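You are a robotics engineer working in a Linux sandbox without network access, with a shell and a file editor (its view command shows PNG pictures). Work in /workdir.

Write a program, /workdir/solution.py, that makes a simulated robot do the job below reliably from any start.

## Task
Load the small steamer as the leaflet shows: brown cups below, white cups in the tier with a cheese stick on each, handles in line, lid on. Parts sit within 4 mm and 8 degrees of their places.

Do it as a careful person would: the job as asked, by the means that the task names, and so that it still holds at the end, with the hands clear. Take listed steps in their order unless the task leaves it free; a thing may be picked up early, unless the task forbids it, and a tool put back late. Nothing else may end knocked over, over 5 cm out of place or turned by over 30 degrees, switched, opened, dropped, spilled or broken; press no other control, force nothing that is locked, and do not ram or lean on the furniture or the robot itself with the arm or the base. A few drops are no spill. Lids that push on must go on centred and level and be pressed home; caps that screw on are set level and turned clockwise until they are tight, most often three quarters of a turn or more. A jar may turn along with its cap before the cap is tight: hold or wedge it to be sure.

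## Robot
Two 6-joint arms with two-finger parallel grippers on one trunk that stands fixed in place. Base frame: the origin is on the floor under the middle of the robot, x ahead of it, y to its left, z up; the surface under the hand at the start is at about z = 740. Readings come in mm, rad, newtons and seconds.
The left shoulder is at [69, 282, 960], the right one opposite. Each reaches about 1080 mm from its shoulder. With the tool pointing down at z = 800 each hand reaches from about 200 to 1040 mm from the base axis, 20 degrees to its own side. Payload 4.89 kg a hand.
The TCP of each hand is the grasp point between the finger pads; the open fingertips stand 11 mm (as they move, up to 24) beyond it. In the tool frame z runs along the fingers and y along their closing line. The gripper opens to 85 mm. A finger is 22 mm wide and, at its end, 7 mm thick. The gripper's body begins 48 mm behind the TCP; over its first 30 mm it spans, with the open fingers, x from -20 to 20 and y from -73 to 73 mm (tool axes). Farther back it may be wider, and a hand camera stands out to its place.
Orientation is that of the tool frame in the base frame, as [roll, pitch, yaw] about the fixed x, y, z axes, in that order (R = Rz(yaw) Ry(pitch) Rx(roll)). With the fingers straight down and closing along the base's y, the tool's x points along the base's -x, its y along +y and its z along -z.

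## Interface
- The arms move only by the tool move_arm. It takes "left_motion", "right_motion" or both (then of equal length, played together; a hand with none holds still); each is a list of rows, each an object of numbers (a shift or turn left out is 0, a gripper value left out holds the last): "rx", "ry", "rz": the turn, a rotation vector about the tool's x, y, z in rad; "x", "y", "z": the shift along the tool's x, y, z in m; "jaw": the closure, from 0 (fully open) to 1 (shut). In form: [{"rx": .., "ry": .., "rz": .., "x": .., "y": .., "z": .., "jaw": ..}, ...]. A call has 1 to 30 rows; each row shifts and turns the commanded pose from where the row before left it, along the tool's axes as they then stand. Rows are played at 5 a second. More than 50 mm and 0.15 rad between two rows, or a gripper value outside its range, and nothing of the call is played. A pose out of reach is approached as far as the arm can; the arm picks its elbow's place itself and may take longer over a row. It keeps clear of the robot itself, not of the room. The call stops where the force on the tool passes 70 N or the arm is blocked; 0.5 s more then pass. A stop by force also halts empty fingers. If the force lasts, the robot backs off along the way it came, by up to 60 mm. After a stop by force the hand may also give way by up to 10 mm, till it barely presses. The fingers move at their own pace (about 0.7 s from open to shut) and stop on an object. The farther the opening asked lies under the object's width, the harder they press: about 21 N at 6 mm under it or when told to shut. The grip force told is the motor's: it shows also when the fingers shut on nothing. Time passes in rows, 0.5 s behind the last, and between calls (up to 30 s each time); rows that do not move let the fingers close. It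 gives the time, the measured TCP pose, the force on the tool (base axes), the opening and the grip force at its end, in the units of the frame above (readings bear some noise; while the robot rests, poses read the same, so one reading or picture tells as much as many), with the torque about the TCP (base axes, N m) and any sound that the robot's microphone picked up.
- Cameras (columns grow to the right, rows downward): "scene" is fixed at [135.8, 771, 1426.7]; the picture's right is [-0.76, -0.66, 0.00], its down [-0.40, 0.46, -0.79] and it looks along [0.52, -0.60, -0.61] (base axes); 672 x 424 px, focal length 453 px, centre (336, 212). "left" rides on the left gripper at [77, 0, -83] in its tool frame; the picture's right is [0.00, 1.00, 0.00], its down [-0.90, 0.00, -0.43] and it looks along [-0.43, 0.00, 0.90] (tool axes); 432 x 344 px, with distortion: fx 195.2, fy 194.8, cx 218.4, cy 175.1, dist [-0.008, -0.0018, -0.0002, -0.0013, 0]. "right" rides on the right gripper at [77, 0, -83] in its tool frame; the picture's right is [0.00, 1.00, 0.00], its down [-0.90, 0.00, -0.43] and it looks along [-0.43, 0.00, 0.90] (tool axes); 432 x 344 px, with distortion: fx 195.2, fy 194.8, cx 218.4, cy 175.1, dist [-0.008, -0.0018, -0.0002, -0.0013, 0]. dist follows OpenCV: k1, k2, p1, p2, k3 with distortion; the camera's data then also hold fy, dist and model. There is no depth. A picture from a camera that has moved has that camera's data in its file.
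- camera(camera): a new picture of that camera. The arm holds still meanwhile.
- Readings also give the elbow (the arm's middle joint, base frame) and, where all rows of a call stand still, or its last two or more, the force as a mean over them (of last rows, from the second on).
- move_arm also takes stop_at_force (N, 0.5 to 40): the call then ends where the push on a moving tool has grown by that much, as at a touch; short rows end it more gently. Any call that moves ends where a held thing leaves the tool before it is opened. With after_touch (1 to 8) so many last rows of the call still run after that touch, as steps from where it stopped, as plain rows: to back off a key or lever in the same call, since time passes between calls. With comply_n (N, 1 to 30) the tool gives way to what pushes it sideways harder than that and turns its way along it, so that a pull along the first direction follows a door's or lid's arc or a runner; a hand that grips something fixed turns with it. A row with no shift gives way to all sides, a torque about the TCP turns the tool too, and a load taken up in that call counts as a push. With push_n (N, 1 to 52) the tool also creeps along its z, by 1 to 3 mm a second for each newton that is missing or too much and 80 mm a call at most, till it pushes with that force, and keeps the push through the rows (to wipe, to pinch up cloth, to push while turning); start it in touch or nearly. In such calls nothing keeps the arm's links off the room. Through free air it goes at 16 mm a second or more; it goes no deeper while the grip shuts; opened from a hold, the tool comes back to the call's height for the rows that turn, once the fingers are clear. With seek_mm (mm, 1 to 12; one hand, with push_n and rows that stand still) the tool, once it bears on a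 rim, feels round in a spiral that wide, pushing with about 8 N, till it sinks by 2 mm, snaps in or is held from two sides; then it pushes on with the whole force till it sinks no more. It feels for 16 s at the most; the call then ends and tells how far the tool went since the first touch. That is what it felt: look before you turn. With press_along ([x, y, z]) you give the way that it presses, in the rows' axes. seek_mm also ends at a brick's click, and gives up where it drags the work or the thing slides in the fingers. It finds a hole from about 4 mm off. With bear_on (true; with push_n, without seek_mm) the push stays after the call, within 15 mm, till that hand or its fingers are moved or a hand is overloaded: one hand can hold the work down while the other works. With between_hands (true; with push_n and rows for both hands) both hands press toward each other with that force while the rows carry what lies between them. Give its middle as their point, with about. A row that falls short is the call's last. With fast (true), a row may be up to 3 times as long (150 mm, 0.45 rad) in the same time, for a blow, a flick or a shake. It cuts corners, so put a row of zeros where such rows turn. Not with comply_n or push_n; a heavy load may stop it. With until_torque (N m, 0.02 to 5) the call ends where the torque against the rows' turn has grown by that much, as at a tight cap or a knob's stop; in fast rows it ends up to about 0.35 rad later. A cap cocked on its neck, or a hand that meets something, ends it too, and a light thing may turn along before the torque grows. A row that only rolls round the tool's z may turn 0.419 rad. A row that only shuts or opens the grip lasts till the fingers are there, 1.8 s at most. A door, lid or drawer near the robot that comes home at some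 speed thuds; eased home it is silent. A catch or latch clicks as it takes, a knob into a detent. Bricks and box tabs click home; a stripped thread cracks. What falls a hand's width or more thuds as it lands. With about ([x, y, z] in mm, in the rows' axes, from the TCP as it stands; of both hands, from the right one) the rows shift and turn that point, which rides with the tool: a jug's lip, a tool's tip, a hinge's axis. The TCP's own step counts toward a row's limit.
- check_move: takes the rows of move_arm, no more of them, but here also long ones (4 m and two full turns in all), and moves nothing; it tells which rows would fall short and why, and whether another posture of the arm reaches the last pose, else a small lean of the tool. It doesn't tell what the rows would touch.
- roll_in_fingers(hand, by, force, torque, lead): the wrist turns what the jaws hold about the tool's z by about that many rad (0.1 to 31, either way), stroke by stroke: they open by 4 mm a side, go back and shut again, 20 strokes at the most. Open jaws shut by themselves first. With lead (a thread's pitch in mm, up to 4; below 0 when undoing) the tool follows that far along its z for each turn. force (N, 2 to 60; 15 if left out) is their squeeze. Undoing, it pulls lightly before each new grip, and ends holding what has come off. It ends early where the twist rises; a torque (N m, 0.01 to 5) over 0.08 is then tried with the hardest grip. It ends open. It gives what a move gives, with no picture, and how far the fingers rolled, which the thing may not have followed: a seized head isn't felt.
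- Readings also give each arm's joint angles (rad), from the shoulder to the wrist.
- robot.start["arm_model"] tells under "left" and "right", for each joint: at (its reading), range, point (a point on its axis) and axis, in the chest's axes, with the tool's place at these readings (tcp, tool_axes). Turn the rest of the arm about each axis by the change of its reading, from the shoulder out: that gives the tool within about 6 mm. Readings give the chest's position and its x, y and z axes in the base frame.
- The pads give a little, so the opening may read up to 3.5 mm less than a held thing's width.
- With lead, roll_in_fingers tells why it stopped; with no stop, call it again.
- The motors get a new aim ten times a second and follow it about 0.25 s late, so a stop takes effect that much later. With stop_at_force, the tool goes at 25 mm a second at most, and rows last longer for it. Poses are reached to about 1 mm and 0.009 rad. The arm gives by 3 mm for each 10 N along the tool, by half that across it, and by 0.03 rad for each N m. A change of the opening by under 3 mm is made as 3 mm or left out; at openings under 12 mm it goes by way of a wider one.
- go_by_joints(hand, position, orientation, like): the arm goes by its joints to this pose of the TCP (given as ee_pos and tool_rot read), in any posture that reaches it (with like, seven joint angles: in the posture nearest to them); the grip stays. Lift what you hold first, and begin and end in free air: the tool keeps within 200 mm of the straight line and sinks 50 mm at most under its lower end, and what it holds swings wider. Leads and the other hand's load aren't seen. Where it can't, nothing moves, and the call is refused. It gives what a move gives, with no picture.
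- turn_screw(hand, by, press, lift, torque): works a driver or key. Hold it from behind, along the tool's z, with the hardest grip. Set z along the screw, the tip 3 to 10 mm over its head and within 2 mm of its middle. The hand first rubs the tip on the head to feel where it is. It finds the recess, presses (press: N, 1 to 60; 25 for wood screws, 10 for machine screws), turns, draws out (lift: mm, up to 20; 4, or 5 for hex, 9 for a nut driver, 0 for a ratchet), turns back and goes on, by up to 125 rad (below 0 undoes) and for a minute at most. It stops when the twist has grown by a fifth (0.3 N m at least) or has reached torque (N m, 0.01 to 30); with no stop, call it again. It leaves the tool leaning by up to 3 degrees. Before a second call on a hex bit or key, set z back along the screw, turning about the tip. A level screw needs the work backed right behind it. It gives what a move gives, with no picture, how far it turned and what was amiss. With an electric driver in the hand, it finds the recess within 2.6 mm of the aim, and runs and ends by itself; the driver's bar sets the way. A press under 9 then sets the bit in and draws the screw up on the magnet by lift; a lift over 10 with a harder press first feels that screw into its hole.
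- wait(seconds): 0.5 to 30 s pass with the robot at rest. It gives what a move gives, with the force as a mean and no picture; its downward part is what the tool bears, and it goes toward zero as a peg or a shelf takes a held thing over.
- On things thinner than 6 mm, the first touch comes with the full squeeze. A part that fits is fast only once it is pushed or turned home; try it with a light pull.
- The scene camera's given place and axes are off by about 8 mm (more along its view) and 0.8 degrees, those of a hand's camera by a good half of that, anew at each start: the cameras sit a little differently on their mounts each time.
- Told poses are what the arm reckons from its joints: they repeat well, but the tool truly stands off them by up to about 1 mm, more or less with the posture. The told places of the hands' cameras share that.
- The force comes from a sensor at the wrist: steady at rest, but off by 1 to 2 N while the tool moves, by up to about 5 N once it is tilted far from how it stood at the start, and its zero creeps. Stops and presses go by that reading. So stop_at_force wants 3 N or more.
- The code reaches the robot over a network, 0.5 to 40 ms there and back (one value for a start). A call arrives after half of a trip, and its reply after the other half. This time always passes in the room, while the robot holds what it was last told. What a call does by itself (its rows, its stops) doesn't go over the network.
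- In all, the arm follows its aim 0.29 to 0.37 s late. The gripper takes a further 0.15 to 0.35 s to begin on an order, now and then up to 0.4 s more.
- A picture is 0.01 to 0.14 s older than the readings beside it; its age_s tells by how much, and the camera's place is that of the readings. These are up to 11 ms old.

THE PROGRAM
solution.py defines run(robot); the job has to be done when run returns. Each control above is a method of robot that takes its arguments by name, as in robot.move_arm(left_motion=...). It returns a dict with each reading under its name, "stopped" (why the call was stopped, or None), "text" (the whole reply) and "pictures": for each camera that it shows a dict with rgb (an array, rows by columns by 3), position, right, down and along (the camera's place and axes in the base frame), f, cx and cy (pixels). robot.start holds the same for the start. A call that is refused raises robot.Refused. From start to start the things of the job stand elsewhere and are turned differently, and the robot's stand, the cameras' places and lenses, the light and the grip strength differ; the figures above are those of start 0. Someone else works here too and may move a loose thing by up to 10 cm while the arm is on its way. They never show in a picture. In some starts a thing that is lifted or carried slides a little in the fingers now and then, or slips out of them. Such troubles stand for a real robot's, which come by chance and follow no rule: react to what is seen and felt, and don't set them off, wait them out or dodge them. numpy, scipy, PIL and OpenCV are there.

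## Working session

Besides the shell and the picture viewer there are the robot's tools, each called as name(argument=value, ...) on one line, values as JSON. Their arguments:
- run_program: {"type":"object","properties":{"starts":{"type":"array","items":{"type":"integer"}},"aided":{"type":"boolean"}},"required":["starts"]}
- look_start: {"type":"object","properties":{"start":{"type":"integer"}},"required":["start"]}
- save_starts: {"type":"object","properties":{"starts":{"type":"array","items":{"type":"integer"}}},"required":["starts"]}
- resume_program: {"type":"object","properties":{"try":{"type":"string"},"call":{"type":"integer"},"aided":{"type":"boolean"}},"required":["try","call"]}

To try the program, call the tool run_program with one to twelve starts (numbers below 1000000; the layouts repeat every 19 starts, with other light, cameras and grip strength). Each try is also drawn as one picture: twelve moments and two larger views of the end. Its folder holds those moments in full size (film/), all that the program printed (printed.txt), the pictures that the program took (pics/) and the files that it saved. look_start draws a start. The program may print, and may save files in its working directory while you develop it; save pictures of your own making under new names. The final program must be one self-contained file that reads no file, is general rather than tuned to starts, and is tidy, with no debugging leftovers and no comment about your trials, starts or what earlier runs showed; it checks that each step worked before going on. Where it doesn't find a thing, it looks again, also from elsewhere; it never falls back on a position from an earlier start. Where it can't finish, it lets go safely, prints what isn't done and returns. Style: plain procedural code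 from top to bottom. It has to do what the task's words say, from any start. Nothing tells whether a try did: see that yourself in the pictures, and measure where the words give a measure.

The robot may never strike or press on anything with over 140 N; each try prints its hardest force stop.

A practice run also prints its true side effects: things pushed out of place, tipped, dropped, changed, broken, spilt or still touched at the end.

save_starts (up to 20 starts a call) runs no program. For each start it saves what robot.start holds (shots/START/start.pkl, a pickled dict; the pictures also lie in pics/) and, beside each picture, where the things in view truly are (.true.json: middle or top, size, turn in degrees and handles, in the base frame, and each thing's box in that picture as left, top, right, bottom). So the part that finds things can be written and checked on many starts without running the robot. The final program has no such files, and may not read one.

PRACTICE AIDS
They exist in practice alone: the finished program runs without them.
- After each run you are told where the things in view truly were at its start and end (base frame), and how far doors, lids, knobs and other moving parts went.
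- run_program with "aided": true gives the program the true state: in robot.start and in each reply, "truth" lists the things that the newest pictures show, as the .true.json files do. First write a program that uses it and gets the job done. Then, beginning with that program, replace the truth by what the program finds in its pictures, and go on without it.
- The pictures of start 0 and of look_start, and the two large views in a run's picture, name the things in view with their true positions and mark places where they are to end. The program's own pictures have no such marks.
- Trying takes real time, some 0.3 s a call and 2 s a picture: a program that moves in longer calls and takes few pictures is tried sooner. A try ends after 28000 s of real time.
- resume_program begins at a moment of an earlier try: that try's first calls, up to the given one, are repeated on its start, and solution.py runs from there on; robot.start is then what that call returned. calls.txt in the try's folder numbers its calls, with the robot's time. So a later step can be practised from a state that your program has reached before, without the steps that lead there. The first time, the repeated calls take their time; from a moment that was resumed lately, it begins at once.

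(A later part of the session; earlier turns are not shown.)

```bash
cd /workdir; cat src/a_head.py src/b_cam.py
```

```text
"""Load the small steamer in the leaflet's order.

Six brown cups go into the rings of the pot, the tier goes on with its handles in line, six white cups go into
its rings, a cheese stick is laid on each of them along the circle of cups, and the lid goes on.

Lengths are in mm and angles in degrees. A thing is a dict of its kind, its origin p and its axes R. The origin
is the middle of its foot, or for the pot and the tier the middle of the perforated plate.
"""
from types import SimpleNamespace

import cv2
import numpy as np
from scipy.optimize import least_squares
from scipy.spatial.transform import Rotation

HANDS = ("left", "right")
X, Y, Z = np.eye(3)

# The robot.
ARM_REACH = 808.0
ARM_OFFSET = {"left": -134.0, "right": 134.0}
WRIST_LINK, WRIST_TO_TCP = 100.0, 242.0
ROLL_LIMIT, APART = 171.0, 210.0
FULL_OPENING = 85.0

# The things.
BIG, CUPS = ("pot", "tier", "lid"), ("brown cup", "white cup")
SMALL = (*CUPS, "stick")
TABLE_Z = 740.0
BOARD_HALF, BOARD_THICKNESS = np.array([198.5, 460.0]), 12.0
LEAFLET_HEIGHT = 290.0
PLATE_HEIGHT = {"pot": 69.6, "tier": 3.6}
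RIM_OVER_PLATE = {"pot": 55.4, "tier": 62.4}
TIER_OVER_POT = 49.0
RIM_RADIUS, HANDLE_RADIUS, SEAT_RADIUS = 110.5, 142.0, 60.0
CUP_HEIGHT, CUP_RIM, CUP_MOUTH, CUP_FOOT, BATTER_HEIGHT = 30.0, 24.3, 22.1, 18.5, 25.0
CUP_LYING_TILT, LEANING_TILT, LEANING_OFFSET = 81.0, 35.0, 11.5
STICK_WIDTH, STICK_LENGTH, STICK_THICKNESS = STICK_SIZE = np.array([13.0, 24.0, 11.0])
STICK_BEVEL = 0.35
LID_RADIUS, LID_SKIRT, LID_HEIGHT = 111.0, 10.0, 109.0
LID_CIRCLES = ((LID_RADIUS, 11.5), (80.5, 51.5), (53.0, 69.5))
KNOB_RADIUS, KNOB_MIDDLE = 16.5, 101.0

# How high the hand waits over a thing, and the room between it and each open finger: ample, and least.
HOVER = {"brown cup": 80.0, "white cup": 85.0, "stick": 60.0, "tier": 45.0, "lid": 35.0}
PLAY = {"brown cup": (9, 3), "white cup": (9, 3), "stick": (7, 3), "tier": (11, 8), "lid": (14, 10)}

# How far a held thing may be shifted along and turned about the tool's axes: as it is gripped, and after a slide.
STEADY = (0.6, 0.4, 0.6, 0.7, 0.7, 0)
SLIDE = {"brown cup": (2, 0.5, 2.5, 5, 5, 0), "white cup": (2, 0.5, 2.5, 5, 5, 0), "lid": (2, 0.5, 2, 3, 4, 0)}

# The least edge strength and share of its colour that a small thing must show.
EVIDENCE = {"brown cup": (0.5, 0.15), "white cup": (0.2, 0.6), "stick": (0.62, 0.5)}
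LYING_EVIDENCE = {"brown cup": (0.45, 0.6), "white cup": (0.45, 0.8), "stick": (0.62, 0.5)}

state = SimpleNamespace()


class Trouble(Exception):
    """A step did not work out."""


# ---------------------------------------------------------------- geometry

def turn(axis, degrees):
    """Rotation matrix, or a stack of them, about a unit axis."""
    return Rotation.from_rotvec(np.multiply.outer(np.radians(degrees), axis)).as_matrix()


def circle(radius, degrees, z=0.0):
    a = np.radians(degrees)
    return np.stack(np.broadcast_arrays(radius * np.cos(a), radius * np.sin(a), z), -1)


def heading(v):
    return np.degrees(np.arctan2(v[..., 1], v[..., 0]))


def wrap(degrees, period=360.0):
    return (degrees + period / 2) % period - period / 2


def length(v):
    return np.linalg.norm(v, axis=-1)


def gap(a, b):
    """Distance as seen from above."""
    return length(np.asarray(a)[..., :2] - np.asarray(b)[..., :2])


def swing(a, b):
    """Rotation vector that takes the unit vector a to b by the shortest way."""
    axis = np.cross(a, b)
    return axis * np.arctan2(length(axis), a @ b) / max(length(axis), 1e-9)


def placed(points, p, R):
    """Points of a body at one pose, or at a stack of poses."""
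    return np.asarray(p)[..., None, :] + points @ np.swapaxes(R, -1, -2)


def thing(kind, p, R):
    return {"kind": kind, "p": np.array(p, float), "R": np.array(R, float)}


def known(*kinds):
    return [item for item in state.things if item["kind"] in kinds]


def among(item, items):
    return any(item is each for each in items)


def yaw_of(item):
    return heading(item["R"][:, 1]) - 90


def tilt_of(item):
    return np.degrees(np.arccos(np.clip(item["R"][2, 2], -1, 1)))


def pointing_down(yaw, tilt):
    """Tool axes with a level closing line; a positive tilt lowers the camera."""
    return turn(Z, yaw) @ turn(Y, -np.asarray(tilt)) @ np.diag([-1.0, 1.0, -1.0])


def board_distance(points):
    """Distance outside the board's outline as seen from above; negative within it."""
    local = (np.asarray(points) - state.board["p"]) @ state.board["R"]
    return (abs(local[..., :2]) - BOARD_HALF).max(-1)


def leaflet_distance(points):
    """Distance in front of the plane in which the leaflet leans behind the board."""
    local = (np.asarray(points) - state.board["p"]) @ state.board["R"]
    return BOARD_HALF[0] + 30 + 0.25 * local[..., 2] - local[..., 0]


# ---------------------------------------------------------------- reach and clearance

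def arm_posture(hand, p, R):
    """How far the arm is stretched, its wrist roll and where its wrist joints are, for tool poses."""
    wrist = p - WRIST_TO_TCP * R[..., 2]
    out = wrist - state.shoulder[hand]
    plane = heading(out) - np.degrees(np.arcsin(np.clip(ARM_OFFSET[hand] / length(out[..., :2]), -1, 1)))
    across = circle(1.0, plane + 90)
    link = np.cross(R[..., 2], across)
    link /= length(link)[..., None]
    inner = wrist - WRIST_LINK * link
    forearm_end = inner - ARM_OFFSET[hand] * across
    roll = np.degrees(np.arctan2((link * R[..., 1]).sum(-1), -(link * R[..., 0]).sum(-1)))
    return length(forearm_end - state.shoulder[hand]), roll, np.stack([inner, forearm_end], -2)


def other_hand(hand):
    return HANDS[1 - HANDS.index(hand)]


def parking(hand):
    return state.shoulder[hand] + [340, -ARM_OFFSET[hand] * 0.6, 110]


def reachable(hand, p, R, spare=0.0):
    """Which tool poses the arm can take, well away from the other, parked hand."""
    stretch, roll, joints = arm_posture(hand, p, R)
    away = np.minimum(gap(joints, parking(other_hand(hand))).min(-1), gap(p - WRIST_TO_TCP * R[..., 2], parking(other_hand(hand))))
    return (stretch < ARM_REACH - spare) & (stretch > 220) & (abs(roll) < ROLL_LIMIT - spare / 2) & (away > APART + spare)


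def fingertip(opening):
    """How far the fingertips stand beyond the TCP; the fingers' links carry them forward as they close."""
    return 11 + 0.92 * (np.sqrt(57.15 ** 2 - (opening / 2 - 4.9) ** 2) - 43)


def hand_balls(opening):
    """The hand as balls (x, y, z, radius) in the tool frame."""
    tip, half = fingertip(opening), opening / 2
    bend = np.arccos((half - 4.9) / 57.15) - 0.853
    knuckle = np.array([30.6 + 31.8 * np.cos(bend - 0.13), -83.4 + 31.8 * np.sin(bend - 0.13)])
    joint = np.array([half + 25, tip - 51])
    finger = [(x, half + 6, tip - 1, 1) for x in (-10, -5, 0, 5, 10)]
    for back in range(7, 38, 6):
        finger += [(x, half + out, tip - back, 1) for x, out in ((-10, 6), (-6, 13), (0, 13), (6, 13), (10, 6))]
    for a, b, x, radius in (((half + 8, tip - 45), joint, 7.5, 7.5), (joint, knuckle, 7.5, 7.5),
                            ((half + 8, tip - 45), (13, -77), 12.5, 6)):
        finger += [(side * x, y, z, radius) for y, z in np.linspace(a, b, 5) for side in (-1, 1)]
    body = [(0, 0, -98, 38), (0, 0, -130, 40), (0, 0, -165, 42), (0, 0, -205, 50), (0, 0, -242, 60),
            (82, 0, -94, 22), (58, 0, -112, 12), (-46, 0, -103, 25)]
    return np.vstack([finger, np.array(finger) * [1, -1, 1, 1], body])


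def outline(item):
    """A thing as upright rings (x, y, radius, half width, top, bottom); a ring of radius 0 is a solid post."""
    kind, p, R = item["kind"], item["p"], item["R"]
    x, y, z = p
    if kind in RIM_OVER_PLATE:
        top = z + RIM_OVER_PLATE[kind]
        handles = [(side * r, t, 0) for side in (-1, 1) for r in (122, HANDLE_RADIUS) for t in (-26, -9, 9, 26)]
        return ([(x, y, RIM_RADIUS - 1.8, 1.8, top, 0), (x, y, 0, RIM_RADIUS, z + 3, 0)]
                + [(*h[:2], 0, 10, top - 4, top - 22) for h in placed(np.array(handles), p, R)])
    if kind == "lid":
        steps = ((LID_RADIUS, 30), (100, 48), (82, 64), (58, 77), (30, 81), (KNOB_RADIUS, LID_HEIGHT))
        return [(x, y, 0, radius, z + top, 0) for radius, top in steps]
    if kind == "stick":
        return [(*q[:2], 0, 8, q[2] + 6, 0) for q in placed(np.array([[0, -6, 5.5], [0, 6, 5.5]]), p, R)]
    middle = p + R[:, 2] * CUP_HEIGHT / 2
    lean = np.sin(np.radians(tilt_of(item)))
    return [(*middle[:2], 0, CUP_RIM + 4 * lean, middle[2] + CUP_HEIGHT / 2 + 12 * lean, 0)]


def obstacles(without=()):
    rings = [(0, 0, 0, 1e5, state.table, 0)]
    for item in state.things:
        if not among(item, without):
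            rings += outline(item)
    return np.array(rings, float)


def balls_at(hand, p, R, balls):
    """Middles and radii of the hand's balls and of the wrist joints at a stack of tool poses."""
    centres = np.concatenate([placed(balls[:, :3], p, R), arm_posture(hand, p, R)[2]], -2)
    return centres, np.append(balls[:, 3], [62, 62])


def beside(centres, rings):
    """Distance of each point from each ring as seen from above."""
    away = np.hypot(centres[..., 0, None] - rings[:, 0], centres[..., 1, None] - rings[:, 1])
    return abs(away - rings[:, 2]) - rings[:, 3]


def clearance(hand, p, R, opening, rings, from_above=True):
    """Room from the hand to each ring, the board and the leaflet, at a stack of tool poses and on the way down."""
    centres, radii = balls_at(hand, p, R, hand_balls(opening))
    side = np.dstack([beside(centres, rings), board_distance(centres), leaflet_distance(centres)])
    over = centres[..., 2, None] - np.append(rings[:, 4], [state.board["p"][2], state.table + LEAFLET_HEIGHT])
    if not from_above:
        over = np.maximum(over, np.append(rings[:, 5], [0, 0]) - centres[..., 2, None])
    room = np.where((side > 0) & (over > 0), np.hypot(side, over), np.maximum(side, over))
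    return (room - radii[:, None]).min(-2)


# ---------------------------------------------------------------- moving

def tool_pose(hand):
    axes = Rotation.from_euler("xyz", state.reading[hand + "_tool_rot"]).as_matrix()
    return np.array(state.reading[hand + "_ee_pos"], float), axes


def opening_of(hand):
    return state.reading[hand + "_opening"]


def grip_of(hand):
    return state.reading[hand + "_grip_force"]


def move_through(hand, poses, step=45.0, opening=None, **options):
    """Move along straight lines through the poses. Returns why the robot stopped early, or None."""
    p, R = tool_pose(hand)
    rows = []
    for to_p, to_R in poses:
        twist = Rotation.from_matrix(R.T @ to_R).as_rotvec()
        count = int(max(length(to_p - p) / step, length(twist) / 0.145)) + 1
        for _ in range(count):
            shift = R.T @ (to_p - p) / count / 1000
            rows.append(dict(zip(("x", "y", "z", "rx", "ry", "rz"), map(float, [*shift, *twist / count]))))
            R = R @ Rotation.from_rotvec(twist / count).as_matrix()
        p = to_p
    if opening is not None:
        rows[0]["jaw"] = float(np.clip(1 - opening / FULL_OPENING, 0, 1))
    for first in range(0, len(rows), 30):
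        state.reading = state.robot.move_arm(**{hand + "_motion": rows[first:first + 30]}, **options)
        if state.reading["stopped"]:
            return state.reading["stopped"]
    return None


def set_opening(hand, opening):
    row = {"jaw": float(np.clip(1 - opening / FULL_OPENING, 0, 1))}
    state.reading = state.robot.move_arm(**{hand + "_motion": [row]})
    if abs(opening_of(hand) - opening) > 2.5 and grip_of(hand) < 10:
        state.reading = state.robot.wait(seconds=1)


def lower(hand, p, R, enough, step=45.0):
    """Go down to a pose or a light touch; a touch above the height that is enough has to come twice to count."""
    for _ in range(4):
        before = tool_pose(hand)[0][2]
        stopped = move_through(hand, [(p, R)], step, stop_at_force=3 if step < 5 else 4)
        height = tool_pose(hand)[0][2]
        if not stopped or height < enough or height > before - 1.5:
            return height
    return height


def route(hand, start, goal, balls, rings, axis):
    """Poses that lead from start to goal above everything, or None.

    The hand twists about the given axis, which rides with it, so that a load that is upright stays so. If the
    straight way is out of reach, the hand comes in toward its shoulder and twists there.
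    """
    (p0, R0), (p1, R1) = start, goal
    lean = swing(axis, R1 @ R0.T @ axis)
    rest = Rotation.from_rotvec(lean).inv() * Rotation.from_matrix(R1 @ R0.T)
    short = np.degrees(rest.as_rotvec() @ axis)
    inward = circle(1.0, heading(state.shoulder[hand] - (p0 + p1) / 2))
    floor = state.board["p"][2] + (LID_HEIGHT + 15 if gap(p0, p1) > 60 else 0)
    for bulge, midway in ((0, 0), (50, 0), (100, 0), (100, 1), (170, 1), (250, 1), (340, 1)):
        for twist in (short, short - np.copysign(360, short)):
            steps = int(max((gap(p0, p1) + 3 * bulge) / 35, (abs(twist) + np.degrees(length(lean))) / 8)) + 2
            s = np.linspace(0, 1, steps + 8 * midway)
            turned = np.interp(s, [0, 0.25, 0.75, 1], [0, 0.08, 0.92, 1]) if midway else s
            R = Rotation.from_rotvec(np.outer(turned, lean)).as_matrix() @ turn(axis, turned * twist) @ R0
            p = p0 + np.outer(s, p1 - p0) + np.outer(np.minimum(1.4 * np.sin(np.pi * s), 1) * bulge, inward)
            centres, radii = balls_at(hand, p, R, balls)
            near = beside(centres, rings) < radii[:, None] + 25
            tops = np.maximum(np.where(near, rings[:, 4] + 15, 0).max(-1), floor)
            needed = p[:, 2] + (tops + radii - centres[..., 2]).max(-1)
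            needed = np.max([needed, np.append(needed[1:], 0), np.append(0, needed[:-1])], 0)
            p[:, 2] = np.maximum(p[:, 2], needed)
            roll = arm_posture(hand, p, R)[1]
            if reachable(hand, p, R)[1:].all() and abs(np.diff(roll)).max() < 90:
                return list(zip(p, R))
    return None


def travel(hand, p, R, opening=None, load=None):
    """Go up, across and down to a pose; load is the held thing, in the tool frame."""
    start = tool_pose(hand)
    balls = hand_balls(max(opening_of(hand), opening or 0))
    if load:
        balls = np.vstack([balls, load_balls(load)])
    rings = obstacles()
    rings[:, 3] += rings[:, 2]
    rings[:, 2] = 0
    poses = route(hand, start, (p, R), balls, rings, start[1] @ (load["R"][:, 2] if load else Z))
    if poses is None:
        raise Trouble(f"the {hand} hand has no way to {np.round(p)}")
    step = 36.0 if load else 48.0
    stopped = poses[0][0][2] > start[0][2] + 4 and move_through(hand, poses[:1], step)
    stopped = stopped or move_through(hand, poses[1:], step, opening)
    stopped = stopped or poses[-1][0][2] > p[2] + 1 and move_through(hand, [(p, R)], step)
    if stopped or length(tool_pose(hand)[0] - p) > 8:
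        raise Trouble(f"the {hand} hand did not get to {np.round(p)}: {stopped}")


def load_balls(load):
    radius = {"tier": HANDLE_RADIUS, "lid": LID_RADIUS, "stick": 10.0}.get(load["kind"], CUP_RIM)
    disc = np.vstack([circle(radius * share, np.arange(0, 360, 20)) for share in (0.5, 1)])
    return np.column_stack([placed(disc, load["p"], load["R"]), np.full(len(disc), 4.0)])


def park(hand, ahead=0):
    place = parking(hand) + ahead * X
    if length(tool_pose(hand)[0] - place) > 10:
        travel(hand, place, pointing_down(-ARM_OFFSET[hand] / 5, 0), FULL_OPENING)


# ---------------------------------------------------------------- cameras

def told_mount(hand):
    """Place and axes of a hand's camera in the tool frame, as the robot tells them."""
    picture = state.robot.start["pictures"][hand]
    p, R = tool_pose(hand)
    axes = np.column_stack([picture["right"], picture["down"], picture["along"]])
    return R.T @ (picture["position"] - p), Rotation.from_matrix(R.T @ axes).as_matrix()


def snap(hand):
    """A picture with the tool's pose; "log" holds the logarithms of its colours."""
    picture = state.robot.camera(camera=hand)["pictures"][hand]
    p, R = tool_pose(hand)
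    return {"hand": hand, "p": p, "R": R, "opening": opening_of(hand), "holes": [],
            "log": np.log(cv2.GaussianBlur(picture["rgb"].astype(np.float32), (0, 0), 0.6) + 8),
            "focal": np.array([picture["f"], picture.get("fy", picture["f"])]),
            "centre": np.array([picture["cx"], picture["cy"]]),
            "dist": np.array(picture.get("dist", np.zeros(5)), float)}


def camera_pose(shot):
    p, R = state.mount[shot["hand"]]
    return shot["p"] + shot["R"] @ p, shot["R"] @ R


def project(shot, points):
    eye, axes = camera_pose(shot)
    q = (points - eye) @ axes
    depth = np.maximum(q[..., 2], 0.4 * length(q))
    x, y = q[..., 0] / depth, q[..., 1] / depth
    k1, k2, p1, p2, k3 = shot["dist"]
    r2 = x * x + y * y
    radial = 1 + r2 * (k1 + r2 * (k2 + r2 * k3))
    bent = [x * radial + 2 * p1 * x * y + p2 * (r2 + 2 * x * x), y * radial + p1 * (r2 + 2 * y * y) + 2 * p2 * x * y]
    return np.stack(bent, -1) * shot["focal"] + shot["centre"]


def on_level(shot, pixels, z):
    """Where the rays through pixels meet the level z."""
    eye, axes = camera_pose(shot)
    flat = (np.reshape(pixels, (-1, 1, 2)) - shot["centre"]) / shot["focal"]
    flat = cv2.undistortPoints(flat, np.eye(3), shot["dist"]).reshape(-1, 2)
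    rays = np.column_stack([flat, np.ones(len(flat))]) @ axes.T
    return eye + rays * (z - eye[2]) / np.minimum(rays[:, 2:], -0.05)


def pixel_values(image, pixels, outside=None):
    """Values of an image at a table of pixels; beyond its edge the edge's values, or outside."""
    border = cv2.BORDER_REPLICATE if outside is None else cv2.BORDER_CONSTANT
    return cv2.remap(image, pixels.astype(np.float32), None, cv2.INTER_LINEAR, borderMode=border, borderValue=outside)


def sample(shot, image, points, outside=None):
    return pixel_values(image, project(shot, points), outside)


def plane_grid(p, R, half, step):
    u = np.arange(-half, half + step / 2, step)
    return p + u[None, :, None] * R[:, 0] + u[:, None, None] * R[:, 1]


def unhidden(shot):
    """Mask of the pixels that the hand itself does not cover."""
    mask = np.ones(shot["log"].shape[:2], np.float32)
    tip, half = fingertip(shot["opening"]), shot["opening"] / 2
    boxes = [((-21, 21), (-40, 40), (-62, -48))]
    for side in (-1, 1):
        boxes.append(((-12, 12), (side * (half - 1), side * (half + 8)), (tip - 40, tip + 1)))
        boxes.append(((-21, 21), (side * (half - 1), side * (half + 33)), (-62, tip - 35)))
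        boxes.append(((-21, 21), (side * 10, side * 72), (-70, tip - 55)))
    for box in boxes:
        corners = placed(np.array(np.meshgrid(*box)).reshape(3, -1).T, shot["p"], shot["R"])
        cv2.fillConvexPoly(mask, cv2.convexHull(project(shot, corners).astype(np.int32)), 0)
    return mask


def viewpoints(hand, target, distance):
    """Reachable, free tool poses from which the target shows above the fingers, and how steep each view is."""
    eye, axes = state.mount[hand]
    lean, spin = (a.ravel() for a in np.meshgrid(np.arange(-20.0, 51, 5), np.arange(-165.0, 166, 15)))
    out = heading(target - state.shoulder[hand]) - np.degrees(ARM_OFFSET[hand] / gap(target, state.shoulder[hand]))
    R = pointing_down(out, lean) @ turn(Z, spin)
    sight = (R @ axes @ turn(X, 13.0))[..., 2]
    p = target - distance * sight - R @ eye
    good = reachable(hand, p, R, 8) & (sight[:, 2] < -0.6)
    p, R, sight = p[good], R[good], sight[good]
    good = clearance(hand, p, R, FULL_OPENING, obstacles()).min(-1) > 20
    return p[good], R[good], np.degrees(np.arccos(-sight[good, 2]))


def look_at(hand, target, distance, unlike=()):
    """Take a picture of a place from nearly straight above, or with the hand turned and tilted unlike in other shots."""
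    park(other_hand(hand))
    p, R, slant = viewpoints(hand, target, distance)
    if len(p) == 0:
        raise Trouble(f"the {hand} hand cannot look at {np.round(target)}")
    cost = slant + 0.06 * abs(arm_posture(hand, p, R)[1] - arm_posture(hand, *tool_pose(hand))[1])
    if unlike:
        differences = [length((R - shot["R"])[..., 0]) + 2.5 * length((R - shot["R"])[..., 2]) for shot in unlike]
        cost = np.maximum(slant - 28, 0) / 5 - np.min(differences, 0)
    best = np.argmin(cost)
    travel(hand, p[best], R[best], FULL_OPENING)
    return snap(hand)


# ---------------------------------------------------------------- the pot and the tier

SIX = np.arange(0.0, 360, 60)
HOLES = np.vstack([np.zeros(3), circle(20, SIX), circle(94, np.arange(0, 360, 20))]
                  + [np.vstack([seat, seat + circle(12.5, SIX)]) for seat in circle(SEAT_RADIUS, SIX)])


def spot_map(shot, grid, step):
    """How much each point of a grid looks like a hole: a round spot that is darker or redder than the metal."""
    patch = sample(shot, shot["log"], grid)
    spots = 0
    for channel in (-patch[..., 2], patch[..., 0] - patch[..., 2]):
        smooth = cv2.GaussianBlur(channel, (0, 0), 1.9 / step)
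        xx, yy, xy = (cv2.Sobel(smooth, -1, *order) / step ** 2 for order in ((2, 0), (0, 2), (1, 1)))
        spots = spots + np.maximum(-(xx + yy) / 2 - np.hypot((xx - yy) / 2, xy), 0)
    return spots * sample(shot, unhidden(shot), grid, 0)


def search_plate(shot, kind, around, half):
    """Best match of the hole pattern on the level of a point, and its score; the yaw holds up to sixths of a turn."""
    step, size = 1.25, 78
    grid = plane_grid(around, np.eye(3), half + size * step, step)
    spots = cv2.GaussianBlur(np.minimum(spot_map(shot, grid, step) / 0.05, 1), (0, 0), 0.8)
    spots -= cv2.GaussianBlur(spots, (0, 0), 5)
    best = (-np.inf, None)
    for yaw in np.arange(0, 60, 2.0):
        cells = np.round(HOLES @ turn(Z, yaw).T / step).astype(int) + size
        pattern = np.zeros((2 * size + 1, 2 * size + 1), np.float32)
        pattern[cells[:, 1], cells[:, 0]] = 1 / len(HOLES)
        _, score, _, (col, row) = cv2.minMaxLoc(cv2.matchTemplate(spots, pattern, cv2.TM_CCORR))
        if score > best[0]:
            best = (score, thing(kind, grid[row + size, col + size], turn(Z, yaw)))
    return best


def turned_like(match, plate, period):
    """A match with, of the yaws that look alike, the one nearest to the plate's."""
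    return dict(match, R=turn(Z, yaw_of(plate) + wrap(yaw_of(match) - yaw_of(plate), period)))


def nearest_plate(shot, plate):
    """The best match of the hole pattern close to a plate's pose."""
    matches = [search_plate(shot, plate["kind"], plate["p"] + dz * Z, 35) for dz in range(-20, 21, 5)]
    return turned_like(max(matches, key=lambda match: match[0])[1], plate, 60)


def find_holes(shot, plate, within):
    """Numbers and pixels of the holes that show near where the plate's pose puts them."""
    step, half = 0.5, 106
    spots = spot_map(shot, plane_grid(plate["p"], plate["R"], half, step), step)
    reach, offsets = int(within / step), np.arange(-6, 7)
    numbers, found = [], []
    for number, (col, row) in enumerate(np.round((HOLES[:, :2] + half) / step).astype(int)):
        window = spots[row - reach:row + reach + 1, col - reach:col + reach + 1]
        peak = np.array(np.unravel_index(window.argmax(), window.shape)) - reach
        if window.max() > 0.04 and abs(peak).max() < reach:
            row, col = row + peak[0], col + peak[1]
            weight = np.maximum(spots[row - 6:row + 7, col - 6:col + 7] - 0.3 * window.max(), 0)
            middle = np.array([weight.sum(0) @ offsets, weight.sum(1) @ offsets]) / weight.sum() + (col, row)
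            numbers.append(number)
            found.append([*(middle * step - half), 0])
    return np.array(numbers, int), project(shot, placed(np.reshape(found, (-1, 3)), plate["p"], plate["R"]))


def shifted(item, change):
    """A thing moved by (x, y, z) and turned by a rotation vector in degrees; or a stack of such."""
    spin = Rotation.from_rotvec(change[..., 3:], degrees=True).as_matrix()
    return thing(item["kind"], item["p"] + change[..., :3], spin @ item["R"])


def fit_plate(shot, plate, leeway):
    """The plate's pose from its holes, and the numbers of those that agree; leeway holds six spreads."""
    fitted, agreeing = plate, np.array([], int)
    for within in (5.0, 2.5):
        numbers, pixels = find_holes(shot, fitted, within)
        if len(numbers) < 6:
            return plate, numbers[:0]

        def misfit(change):
            moved = shifted(plate, change)
            return np.append(project(shot, placed(HOLES[numbers], moved["p"], moved["R"])) - pixels,
                             0.4 * change / leeway)

        fit = least_squares(misfit, np.zeros(6), loss="soft_l1", f_scale=0.4)
        fitted = shifted(plate, fit.x)
        agreeing = numbers[length(fit.fun[:-6].reshape(-1, 2)) < 0.9]
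    return fitted, agreeing


def line_up_with_handles(shots, plate):
    """Of the three ways to read the hole pattern, the one that has dark handles on its x axis."""
    bars = np.array([(side * HANDLE_RADIUS, t, RIM_OVER_PLATE[plate["kind"]] - 11)
                     for side in (-1, 1) for t in np.linspace(-24, 24, 9)])
    options = turn(Z, SIX[:3]) @ plate["R"]
    darkness = 0
    for shot in shots:
        light = shot["log"].mean(-1)
        on, inside, outside = (placed(bars * [scale, 1, 1], plate["p"], options) for scale in (1, 0.9, 1.1))
        around = np.minimum(sample(shot, light, inside), sample(shot, light, outside))
        seen = np.min([sample(shot, unhidden(shot), points, 0) for points in (on, inside, outside)], 0)
        darkness = darkness + (np.clip(around - sample(shot, light, on), -0.3, 1) * seen).mean(1)
    return thing(plate["kind"], plate["p"], options[np.argmax(darkness)])


def calibrate(hand, pot, attempt):
    """Fit the camera's true mount to views of the pot's plate from several sides; returns the pot's pose."""
    told, shots, sightings = state.mount[hand], [], []
    for number, distance in enumerate((260, 220, 250, 210, 270, 220, 250, 230, 240)):
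        shot = look_at(hand, pot["p"] + circle(40, 137 * number + 60 * attempt), distance, shots)
        shots.append(shot)
        plate, agreeing = fit_plate(shot, nearest_plate(shot, pot), np.array([10, 10, 10, 2, 2, 5]))
        if len(agreeing) >= 30:
            sightings.append((shot, *find_holes(shot, plate, 2.0)))
        if len(sightings) == 6:
            break
    if len(sightings) < 4:
        raise Trouble(f"the {hand} camera does not see the pot's plate well enough")

    def misfit(change):
        state.mount[hand] = (told[0] + change[:3], told[1] @ Rotation.from_rotvec(change[3:6], True).as_matrix())
        moved = shifted(pot, np.array([*change[6:9], 0, 0, change[9]]))
        errors = [project(shot, placed(HOLES[numbers], moved["p"], moved["R"])) - pixels
                  for shot, numbers, pixels in sightings]
        return np.vstack(errors).ravel()

    fit = least_squares(misfit, np.zeros(10), loss="soft_l1", f_scale=0.4)
    rise = state.board["p"][2] + PLATE_HEIGHT["pot"] - pot["p"][2]
    if abs(fit.x[8] - rise) < 3:
        fit = least_squares(lambda change: np.append(misfit(change), 30 * (change[8] - rise)),
                            np.r_[fit.x[:8], rise, fit.x[9]], loss="soft_l1", f_scale=0.4)
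    if np.median(abs(misfit(fit.x))) > 0.5:
        state.mount[hand] = told
        raise Trouble(f"the {hand} camera's views of the pot do not agree")
    return line_up_with_handles(shots, shifted(pot, np.array([*fit.x[6:9], 0, 0, fit.x[9]])))
```

```bash
cd /workdir; cat src/c_see.py src/d_plan.py
```

```text
# ---------------------------------------------------------------- colours and edges

def tints(log):
    """How much redder than green, and greener than blue, a picture or its samples are."""
    return log[..., :2] - log[..., 1:]


def ramp(value, none, full):
    return np.clip((value - none) / (full - none), 0, 1)


def likeness(shot, kind):
    """How much each pixel has the colour of a kind of thing, judged against the board's wood."""
    red, yellow = np.moveaxis(tints(shot["log"]) - state.wood[shot["hand"]], -1, 0)
    if kind == "brown cup":
        return ramp(red, 0.15, 0.35)
    if kind == "stick":
        overexposed = ramp(shot["log"][..., 1], np.log(243), np.log(260))
        return ramp(yellow * (1 + 1.5 * overexposed) - 1.2 * np.maximum(abs(red + 0.06) - 0.08, 0), 0.08, 0.34)
    return ramp(yellow - 0.38 * np.minimum(red, 0), -0.04, -0.10)


def in_sight(shot, points, hiding):
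    """Which of a table of points are in the picture, and hidden neither by the hand nor by the given round things."""
    eye = camera_pose(shot)[0]
    seen = sample(shot, unhidden(shot), points, 0) > 0.99
    for item in hiding:
        radius = CUP_RIM if item["kind"] in CUPS else RIM_RADIUS
        top = item["p"][2] + RIM_OVER_PLATE.get(item["kind"], CUP_HEIGHT)
        share = np.clip((top - points[..., 2:]) / (eye[2] - points[..., 2:]), 0, 1)
        within = gap(np.linspace(points, points + (eye - points) * share, 5), item["p"]) < radius
        open_to_above = points[..., 2] > item["p"][2] - 2 if item["kind"] != "lid" else points[..., 2] > top
        seen &= within.all(0) & open_to_above | ~within.any(0)
    return seen


def arcs(radius, z, count, sign=0):
    """Edge runs around a circle."""
    angles = (np.arange(3.0 * count) * 120 / count).reshape(count, 3)
    return [(circle(radius, run, z), circle(1.0, run + 90), z * Z, sign) for run in angles]


def edges(kind, eye):
    """The edges that show from eye, in the thing's own axes, as runs of three points.

    Returns the points, their directions, a point on the inner side of each run, and whether the picture gets
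    brighter (1) or darker (-1) toward that side, or may do either (0).
    """
    runs = []
    if kind == "stick":
        centre = STICK_SIZE * Z / 2
        for along, a, b in ((X, Y, Z), (Y, Z, X), (Z, X, Y)):
            for faces in np.array([[a, b], [a, -b], [-a, b], [-a, -b]]):
                middle = centre + faces.sum(0) * (STICK_SIZE / 2 - STICK_BEVEL)
                facing = faces @ (eye - middle) / length(eye)
                if facing.prod() < 0 or along is not Z and facing.min() > 0.15:
                    for shift in (-0.2, 0.2) if along is Y else (0,):
                        points = middle + np.outer(shift + np.array([-1, 0, 1]) * (0.14 if shift else 0.28), along) * STICK_SIZE
                        runs.append((points, np.tile(along, (3, 1)), centre, 0))
    elif kind == "lid":
        for radius, z in LID_CIRCLES:
            runs += arcs(radius, z, int(radius / 4))
    else:
        flare = (CUP_RIM - CUP_FOOT) / CUP_HEIGHT
        mouth, bottom = eye[2] > CUP_HEIGHT + 0.15 * length(eye), eye[2] < 0
        circles = [(arcs(CUP_RIM, CUP_HEIGHT, 16, int(mouth and kind == "white cup")), mouth), (arcs(CUP_FOOT, 0, 16), bottom)]
        for around, whole in circles:
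            runs += [run for run in around if whole or circle(1.0, heading(run[0][1]), -flare) @ eye > CUP_FOOT]
        runs += arcs(CUP_MOUTH, CUP_HEIGHT, 16, -1) if mouth else []
        turning = (CUP_FOOT + flare * eye[2]) / length(eye[:2])
        if abs(turning) < 0.9:
            for angle in heading(eye) + np.degrees(np.arccos(turning)) * np.array([-1, 1]):
                for z in np.linspace(3, CUP_HEIGHT - 5, 6).reshape(2, 3):
                    runs.append((circle(CUP_FOOT + flare * z, angle, z), np.tile(circle(flare, angle, 1.0), (3, 1)),
                                 z[1] * Z, 0))
    return [np.array(part) for part in zip(*runs)]


def best_change(score, spreads):
    """The shift and turn with the highest score, by sampling ever closer around the best ones so far.

    The score gets a stack of changes and a width that shrinks to 0.
    """
    draws = np.random.default_rng(0).uniform(-1.7, 1.7, (10, 160, 6))
    mean, scatter = np.zeros(6), np.diag(spreads)
    for number, draw in enumerate(draws):
        changes = mean + draw @ scatter
        elite = changes[np.argsort(-score(changes, 0.5 ** number))[:20]]
        mean = elite.mean(0)
        _, sizes, directions = np.linalg.svd(elite - mean, full_matrices=False)
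        scatter = sizes[:, None] * directions / np.sqrt(len(elite)) * 1.25
    return mean


def edge_image(shot, kind):
    """Brightness and tints; on a brown cup, white glints count as dark, lest they be taken for its rim."""
    image = np.dstack([shot["log"].mean(-1), tints(shot["log"]) * 1.5])
    if kind == "brown cup":
        image[..., 0] += 5 * np.clip(image[..., 1] / 1.5 - state.wood[shot["hand"]][0] - 0.2, -0.3, 0)
    return image


def fit_edges(shot, item, spreads, held=False):
    """A cup, a stick or the lid moved onto the picture's edges, and how strong these are, from 0 to 1.

    The six spreads tell how far it may shift and turn: in the base's axes or, if it is held, in the tool's axes and
    about the point that is gripped. A white cup's rim is the brighter side only on the board.
    """
    kind, p, R, eye = item["kind"], item["p"], item["R"], camera_pose(shot)[0]
    points, directions, inner, signs = edges(kind, (eye - p) @ R)
    shows = in_sight(shot, placed(points, p, R), [] if held or kind == "lid" else known(*BIG)).all(1)
    if shows.mean() < 0.25:
        return item, 0.0
    model = np.concatenate([points, points + directions, inner[:, None]], 1)[shows].reshape(-1, 3)
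    signs = np.minimum(signs[shows], not held and is_loose(item)) * (tilt_of(item) < 45)
    image = edge_image(shot, kind)
    blur = 0.25 * max(spreads[:3]) * shot["focal"][0] / length(eye - p)
    doubt = np.divide(0.004, np.square(spreads), out=np.zeros(6), where=np.array(spreads) > 0)
    frame = np.kron(np.eye(2), shot["R"].T if held else np.eye(3))
    frame[3:, :3] = np.cross(np.radians(frame[3:, 3:]), -(KNOB_MIDDLE if kind == "lid" else CUP_HEIGHT) * R[:, 2]) * held

    def score(changes, width):
        poses = shifted(item, changes @ frame)
        pixels = project(shot, placed(model, poses["p"], poses["R"])).reshape(len(changes), -1, 7, 2)
        on, along, within = pixels[:, :, :3], pixels[:, :, 3:6] - pixels[:, :, :3], pixels[:, :, 6:] - pixels[:, :, :3]
        inward = along[..., ::-1] * [1, -1] / length(along)[..., None] * (0.7 + blur * width)
        inward *= np.sign((inward * within).sum(-1, keepdims=True))
        step = np.subtract(*(pixel_values(image, (on + side * inward).reshape(len(changes), -1, 2)) for side in (1, -1)))
        step = step.reshape(len(changes), -1, 3, 3).mean(2)
        step = np.tanh(np.where(signs, signs * step[..., 0], length(step)) / 0.25)
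        return step.mean(1) - np.square(changes) @ doubt

    change = best_change(score, spreads)
    return shifted(item, change @ frame), score(change[None], 0)[0]


# ---------------------------------------------------------------- finding things

def middle_of(item):
    return item["p"] + item["R"][..., 2] * {"stick": STICK_THICKNESS, "lid": 0}.get(item["kind"], CUP_HEIGHT) / 2


def floor_under(kind, place):
    """Height of what a small thing rests on there: a cup's batter, a vessel's plate, the board or the table."""
    floors = [item["p"][2] for item in known("pot", "tier") if gap(place, item["p"]) < RIM_RADIUS]
    floors += [cup["p"][2] + BATTER_HEIGHT for cup in known(*CUPS)
               if kind == "stick" and tilt_of(cup) < 45 and gap(place, cup["p"]) < CUP_MOUTH - 6]
    on_the_board = board_distance(place) < (3 if kind == "stick" else 10)
    return max(floors + [state.board["p"][2] if on_the_board else state.table])


def resting(kind, place, floor, R):
    """A thing with the axes R at rest on a level, with its middle over a place."""
    middle = middle_of(thing(kind, 0 * Z, R))
    if kind == "stick":
        rise = abs(R[2]) @ STICK_SIZE / 2 - middle[2]
    else:
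        rise = CUP_FOOT * length(R[2, :2]) + PLATE_HEIGHT.get(kind, 0)
    return thing(kind, [*(place[:2] - middle[:2]), floor + rise], R)


def find_board(shots, around):
    """The board's pose: where its outline holds the most wood and the least of the green table."""
    step, half = 2.0, 680
    grid = plane_grid(around, np.eye(3), half, step)
    seen = [sample(shot, unhidden(shot), grid, 0) for shot in shots]
    wood = sum(np.clip(8 * tints(sample(shot, shot["log"], grid))[..., 0], -1, 1) * mask
               for shot, mask in zip(shots, seen)) / (sum(seen) + 0.1)
    size = tuple(int(cells) // 2 * 2 + 1 for cells in 2 * BOARD_HALF / step)
    best = (-np.inf, None)
    for yaw in np.arange(-10.0, 10.2, 0.5):
        turned = cv2.warpAffine(wood, cv2.getRotationMatrix2D((half / step, half / step), yaw, 1), wood.shape)
        _, score, _, (col, row) = cv2.minMaxLoc(cv2.boxFilter(turned, -1, size, borderType=cv2.BORDER_CONSTANT))
        if score > best[0]:
            best = (score, thing("board", around + turn(Z, yaw) @ (grid[row, col] - around), turn(Z, yaw)))
    return best[1]


def table_margin(shots):
    """How far the green table goes on in front of the board."""
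    margins = np.arange(6.0, 90, 1.5)
    strip = np.stack(np.broadcast_arrays(-BOARD_HALF[0] - margins[:, None], np.linspace(-1, 1, 60) * BOARD_HALF[1],
                                         -BOARD_THICKNESS), -1)
    strip = placed(strip, state.board["p"], state.board["R"])
    red = np.hstack([np.where(in_sight(shot, strip, []), tints(sample(shot, shot["log"], strip))[..., 0], np.nan)
                     for shot in shots])
    red = np.nanmedian(red, 1)
    return margins[np.argmax(red[2:] - red[:-2]) + 1]


def wood_tint(shots):
    spots = np.array([[(x, y, 0) for x in np.linspace(-0.9, 0.9, 15) for y in np.linspace(-0.9, 0.9, 35)]])
    spots = placed(spots * np.append(BOARD_HALF, 0), state.board["p"], state.board["R"])
    tint = np.vstack([tints(sample(shot, shot["log"], spots))[in_sight(shot, spots, [])] for shot in shots])
    return np.median(tint[(tint[:, 0] > 0.03) & (tint[:, 1] > 0.12)], 0)


def find_vessel(kind, shots, z, levels=(0,)):
    """The best match of a vessel's plate in any of the pictures, if it is a clear one."""
    matches = [search_plate(shot, kind, on_level(shot, shot["centre"], z + level)[0], 280)
               for shot in shots for level in levels]
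    score, vessel = max(matches, key=lambda match: match[0])
    return dict(vessel, p=np.append(vessel["p"][:2], z)) if score > {"pot": 0.33, "tier": 0.2}[kind] else None


def possible_lids(shot, around, half, away_from):
    """Lids fitted to the three spots over a level that look most like the black knob, each with its score."""
    grid = plane_grid(around + KNOB_MIDDLE * Z, np.eye(3), half, 3.0)
    light = sample(shot, shot["log"], grid).mean(-1)
    dark = cv2.GaussianBlur(light, (0, 0), 9) - cv2.GaussianBlur(light, (0, 0), 3)
    dark *= cv2.erode(sample(shot, unhidden(shot), grid, 0), np.ones((9, 9))) * (board_distance(grid) < 60)
    for vessel in away_from:
        dark *= gap(grid, vessel["p"]) > 1.8 * RIM_RADIUS
    lids = []
    for _ in range(3):
        knob = grid[np.unravel_index(dark.argmax(), dark.shape)]
        lid, strength = fit_edges(shot, thing("lid", knob - KNOB_MIDDLE * Z, np.eye(3)), [4, 4, 0, 0, 0, 0])
        lids.append(((dark.max() + 2 * strength) * colour_share(shot, lid), lid))
        dark *= gap(grid, knob) > 40
    return lids


def find_lid(shots):
    """The lid on the board, by its black knob, its grey metal and its circles, if it shows clearly."""
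    lids = [lid for shot in shots for lid in possible_lids(shot, state.board["p"], 580, known("pot", "tier"))]
    score, lid = max(lids, key=lambda match: match[0])
    return lid if score > 0.8 else None


def colour_share(shot, item):
    """How much of a cup, a stick or the lid has its colour."""
    if item["kind"] == "stick":
        points = np.array([(x, y, 8) for x in (-3, 3) for y in (-8, 0, 8)])
    elif item["kind"] == "lid":
        points = circle(LID_CIRCLES[2][0], np.arange(0, 360, 15), LID_CIRCLES[2][1])
    else:
        rings = [(15, 27), (19, 29), (23, 30)] if tilt_of(item) < 45 else [(13, 5), (14, 15), (16, 25)]
        points = np.vstack([circle(radius, np.arange(0, 360, 30), z) for radius, z in rings])
    return sample(shot, likeness(shot, item["kind"]), placed(points, item["p"], item["R"])[None]).mean()


def shows_whole(shot, item):
    """Whether a cup or a stick would be in plain view, near enough and not seen from the side."""
    middle, eye = middle_of(item), camera_pose(shot)[0]
    radius, heights = (12, [[2], [5]]) if item["kind"] == "stick" else (25, [[12], [16]])
    around = middle + circle(radius, np.arange(0, 360, 30), np.array(heights))
    hiding = [other for other in known(*BIG, *CUPS) if other["kind"] in BIG or gap(middle_of(other), middle) > 30]
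    return gap(middle, eye) < min(250, 1.1 * (eye[2] - middle[2])) and in_sight(shot, around, hiding).mean() > 0.9


def rim_map(shot, grid, step):
    """How much each point of a grid looks like the middle of a cup's thin, bright rim."""
    light = sample(shot, shot["log"], grid).mean(-1)
    total = 0
    for angle in np.arange(0.0, 360, 20):
        inside, on, outside = (
            cv2.warpAffine(light, np.column_stack([np.eye(2), circle(-radius / step, angle)[:2]]), light.shape,
                           borderMode=cv2.BORDER_REPLICATE) for radius in (20.4, 23.2, 26.5))
        total = total + np.clip((on - np.maximum(inside, outside)) / 0.06, -1, 1)
    return total / 18


def seen_size(kind, lying):
    """Height over the floor and radius of the patch that a small thing shows from above."""
    return (8, 6) if kind == "stick" else (21, 15) if lying else (CUP_HEIGHT, 21)


def likely_places(shot, kind, vessel, lying):
    """Middles of the patches that look like a kind of thing, in a vessel or else on and beside the board."""
    eye, step = camera_pose(shot)[0], 1.5
    height, radius = seen_size(kind, lying)
    if vessel:
        height += BATTER_HEIGHT if kind == "stick" else 0
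        grid = plane_grid(vessel["p"] + height * Z, np.eye(3), 130, step)
        free = gap(grid, vessel["p"]) < RIM_RADIUS - 3
    else:
        grid = plane_grid(np.append(eye[:2], state.board["p"][2] + height), np.eye(3), 280, step)
        behind = eye + (grid - eye) * (eye[2] - state.table) / (eye[2] - grid[..., 2:])
        front = ((behind if lying else grid) - state.board["p"]) @ state.board["R"][:, 0] + BOARD_HALF[0]
        free = (front > 3 - state.margin) & (board_distance(grid) < 90) & (leaflet_distance(behind) > 0)
        for item in known(*BIG):
            free &= gap(grid, item["p"]) > RIM_RADIUS + 3
    free &= in_sight(shot, grid, known(*BIG))
    for cup in known(*CUPS) if lying else ():
        free &= (gap(grid, cup["p"]) > CUP_RIM + 8) | (tilt_of(cup) > 45)
    disc = cv2.getStructuringElement(cv2.MORPH_ELLIPSE, (int(2 * radius / step) + 1,) * 2).astype(np.float32)
    score = cv2.filter2D(sample(shot, likeness(shot, kind), grid) * free, -1, disc / disc.sum())
    if kind == "white cup" and not lying:
        score *= ramp(rim_map(shot, grid, step), -0.2, 0.8)
    places = []
    while score.max() > 0.35 and len(places) < 12:
        peak = grid[np.unravel_index(score.argmax(), score.shape)]
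        weight = np.maximum(score - 0.8 * score.max(), 0) * (gap(grid, peak) < 15)
        places.append(np.tensordot(weight, grid, 2) / weight.sum())
        score[gap(grid, places[-1]) < radius + 17] = 0
    return places


def rests(shot, kind, place, lying):
    """The spots, with their floors, where a small thing that is seen at a place may be resting."""
    eye, height = camera_pose(shot)[0], seen_size(kind, lying)[0]
    ray = (place - eye) / (place[2] - eye[2])
    spots = []
    for floor in {floor_under(kind, place + ray * dz) for dz in range(-30, 31, 5)}:
        spot = eye + ray * (floor + height - eye[2])
        if any(floor_under(kind, near) == floor for near in spot + circle(3, SIX)):
            spots.append((spot, floor))
    return spots


def hides_holes(shot, item):
    """Whether the holes that were seen and missed in a picture of a plate agree with a cup that stands or lies on it."""
    body = np.vstack([circle(CUP_FOOT - 2, np.arange(0, 360, 30), 2), circle(CUP_RIM - 2, np.arange(0, 360, 30), 28)])
    hull = cv2.convexHull(project(shot, placed(body, item["p"], item["R"])).astype(np.float32))
    behind = [seen for pixel, seen in shot["holes"] if cv2.pointPolygonTest(hull, pixel, False) > 0]
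    if tilt_of(item) > 45:
        return len(behind) >= 2 and not any(behind)
    return sum(behind) < 2


def ways_to_rest(shot, kind, place, lying):
    """How a small thing that is seen at a place may be resting: lists of poses, each with spreads and a handicap.

    A stick may stand on its end, and a thing that has tipped off the board may lean on its edge.
    """
    if kind == "stick":
        faces, yaws = [(np.eye(3), 0), (turn(Y, 90) @ turn(Z, 90), 0.08)], (120, 180, 240)
        spreads = [2, 2, 0, 0, 0, 20]
    elif lying:
        faces, yaws, spreads = [(turn(Y, CUP_LYING_TILT), 0)], range(0, 360, 30), [7, 7, 0, 0, 0, 15]
    else:
        faces, yaws, spreads = [(np.eye(3), 0)], [0], [4 if kind == "brown cup" else 2] * 2 + [0] * 4
    ways = [([resting(kind, spot, floor, turn(Z, yaw) @ face) for yaw in yaws], spreads, handicap)
            for spot, floor in rests(shot, kind, place, lying) for face, handicap in faces]
    if 2 < board_distance(place) < 30:
        sides = circle(1.0, yaw_of(state.board) + np.arange(0, 360, 90))
        outward = sides[np.argmax(board_distance(place + sides))]
        spot = place + (LEANING_OFFSET - board_distance(place)) * outward
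        axes = turn(np.cross(Z, outward), LEANING_TILT) @ turn(Z, range(0, 180, 30) if kind == "stick" else [0])
        ways.append(([resting(kind, spot, state.table, R) for R in axes], [3, 3, 0, 4, 4, 12 * (kind == "stick")], 0))
    return ways


def identify(shot, kind, place, lying):
    """The cup or the stick that explains the picture at a place, if any."""
    needed, colour = (LYING_EVIDENCE if lying else EVIDENCE)[kind]
    best = None
    state.fits = []
    for guesses, spreads, handicap in ways_to_rest(shot, kind, place, lying):
        fits = [fit_edges(shot, guess, spreads) for guess in guesses]
        item = max(fits, key=lambda fit: fit[1] + 0.5 * colour_share(shot, fit[0]))[0]
        item, strength = fit_edges(shot, item, np.minimum(np.multiply(spreads, 0.5), [2, 2, 0, 2, 2, 6]))
        item["dbg"] = (strength, colour_share(shot, item))
        state.fits.append(item)
        strength -= handicap
        coloured = colour_share(shot, item) > colour
        if strength > needed and coloured and (kind != "white cup" or is_loose(item) or hides_holes(shot, item)):
            best, needed = dict(item, strength=strength, range=length(item["p"] - camera_pose(shot)[0])), strength
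    return best

# ---------------------------------------------------------------- choosing grasps

def hold(kind, point, R, on_pad, width, handicap):
    """A way to hold a thing: its pose in the tool frame, when the tool has the axes R in the thing's frame.

    The thing's point lies at on_pad, measured from the middle of the fingertips.
    """
    p = np.asarray(on_pad) + fingertip(width) * Z - R.T @ point
    return dict(thing(kind, p, R.T), width=width, handicap=handicap)


def holds(kind):
    ways = []
    for tilt in np.arange(-50.0, 51, 5):
        R, handicap = pointing_down(0, tilt), (tilt / 100) ** 2 + 0.1 * max(tilt / 40, 0) ** 2
        if kind == "lid":
            ways.append(hold(kind, KNOB_MIDDLE * Z, R, -11 * Z, 2 * KNOB_RADIUS, handicap))
        elif kind == "stick":
            corner = 11 * np.clip(tilt / 30, -0.75, 0.75)
            rise = (11 - abs(corner)) * abs(np.sin(np.radians(tilt)))
            for yaw, width, low, extra in ((90, STICK_WIDTH, 2.2, 0), (0, STICK_LENGTH, 6.2, 1.5)):
                ways += [hold(kind, (low + rise) * Z, pointing_down(yaw, tilt), (corner + aside) * X, width,
                              handicap + extra + abs(aside) / 12) for aside in ((0,) if tilt else (0, -5, 5, -9, 9, -12, 12))]
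        elif kind == "tier":
            for angle in (40, 65, 90, 115, 140) if abs(tilt) in (0, 15, 30) else ():
                point = circle(RIM_RADIUS - 1.8, angle, RIM_OVER_PLATE["tier"])
                ways += [hold(kind, point, pointing_down(angle + side, tilt), -31 * Z, 4.0, handicap) for side in (-90, 90)]
        else:
            for depth, aside, extra in ((13, 0, 0), (9.5, 0, 0.15), (9, 5, 0.3), (7, 0, 0.5), (9, 7, 0.55), (6.5, 5.5, 0.6)):
                on_pad = aside * np.sign(tilt) * X - depth * Z
                ways.append(hold(kind, CUP_HEIGHT * Z, R, on_pad, 2 * CUP_RIM, handicap + extra))
    return sorted(ways, key=lambda way: way["handicap"])


def tool_for(load, p, R):
    """Tool pose that puts a load, given in the tool frame, at a pose or at a stack of poses."""
    tool_R = R @ load["R"].T
    return p - tool_R @ load["p"], tool_R


def sidestep(item):
    """The level shift that gets a cup or a stick out from under a handle of the pot, if it is near one."""
    pot = known("pot")[0]
    along, across, _ = (item["p"] - pot["p"]) @ pot["R"]
    near = item["kind"] in SMALL and is_loose(item) and abs(along) < HANDLE_RADIUS + 40 and abs(across) < 65
    return near * np.copysign(HANDLE_RADIUS + 55 - abs(along), along) * pot["R"][:, 0]


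def way_in(kind, p, aside):
    """Where the hand waits over a tool position, and from where it goes straight down to it."""
    hover = p + HOVER[kind] * Z + aside
    return hover, p + (CUP_HEIGHT + 4) * Z if aside.any() else hover


def best_pose(hand, load, target, opening, without, aside=0 * X):
    """Of the tool poses that have the load at the target, alike by its symmetry, the one with the most room.

    Returns a cost, which is infinite if there is no such pose, and the target turned to suit. A wrist roll near
    the load's "roll", if it has one, is preferred.
    """
    spins = (0.0, 180.0) if load["kind"] in ("stick", "tier") else np.arange(0.0, 360, 7.5)
    frames = target["R"] @ turn(Z, spins)
    p, R = tool_for(load, target["p"], frames)
    hover, entry = way_in(load["kind"], p, aside)
    good = reachable(hand, p, R, 6) & reachable(hand, hover, R, 6) & (R[:, 2, 2] < -0.55)
    if not good.any():
        return np.inf, None
    frames, p, R, hover, entry = frames[good], p[good], R[good], hover[good], entry[good]
    rings = obstacles(without)
    rings = rings[beside(target["p"], rings) < np.where(rings[:, 4] > target["p"][2] + 40, 300, 170)]
    stages = [(p, False), (entry, False), ((entry + hover) / 2, False), (hover, True)] if aside.any() else [(p, True)]
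    room = np.min([clearance(hand, at, R, opening, rings, from_above) for at, from_above in stages], 0)
    stretch, roll, _ = arm_posture(hand, hover, R)
    cost = np.exp(-room / 3).sum(-1) + np.exp((stretch - ARM_REACH) / 8) + 0.03 * (roll / 180) ** 2 + R[:, 2, 1] ** 2
    cost += 0.04 * length(R[..., 0] - tool_pose(hand)[1][:, 0]) + 0.12 * ((roll - load.get("roll", roll)) / 180) ** 2
    cost[room.min(-1) < 1] = np.inf
    return cost.min(), thing(target["kind"], target["p"], frames[np.argmin(cost)])


def pick_pose(hand, load, item):
    """As best_pose, with the opening to use; the fingers open wide only where there is room for that."""
    best = (np.inf, None, None)
    for play, handicap in zip(PLAY[item["kind"]], (0, 0.3)):
        if handicap < best[0]:
            opening = load["width"] + 2 * play
            cost, frame = best_pose(hand, load, item, opening, [item, *under(item)], sidestep(item))
            if cost + handicap < best[0] and (handicap or is_loose(item)):
                best = (cost + handicap, frame, opening)
    return best


def put_pose(hand, load, goal, item=None):
    return best_pose(hand, load, goal, load["width"] + 2 * PLAY[goal["kind"]][1], [item, *under(goal)])


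def is_loose(item):
    """Whether a thing stands on the board or the table, not in or on a vessel."""
    return not any(other is not item and gap(other["p"], item["p"]) < RIM_RADIUS + 40 * (item["kind"] in BIG)
                   and other["p"][2] < item["p"][2] + 5 for other in known("pot", "tier"))


def under(item):
    """The cup that a stick lies on, if any, as a list."""
    return [cup for cup in state.things if item["kind"] == "stick" and cup["kind"] == "white cup"
            and gap(cup["p"], item["p"]) < CUP_MOUTH]


def tried_before(hand, item, load):
    """A cost for each earlier attempt at a thing that still lies there: more if it was made in the same way."""
    return sum(0.15 + 0.5 * (same_hand == hand and length(R - load["R"]).max() < 0.2)
               for same_hand, p, R in state.attempts if length(p - item["p"]) < 10)


def plan(items, goal):
    """The hand, the item and the hold that get one of the items to the goal best, or None."""
    least, best = np.inf, None
    for way in holds(goal["kind"]):
        for hand in HANDS:
            if way["handicap"] + 0.08 > least:
                return best
            cost, frame = put_pose(hand, way, goal, items[0])
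            cost += way["handicap"]
            if cost + 0.08 < least:
                load = dict(way, roll=arm_posture(hand, *tool_for(way, frame["p"], frame["R"]))[1])
                for item in items:
                    total = cost + pick_pose(hand, load, item)[0] + tried_before(hand, item, load)
                    if total < least:
                        least, best = total, (hand, item, load)
    return best
```

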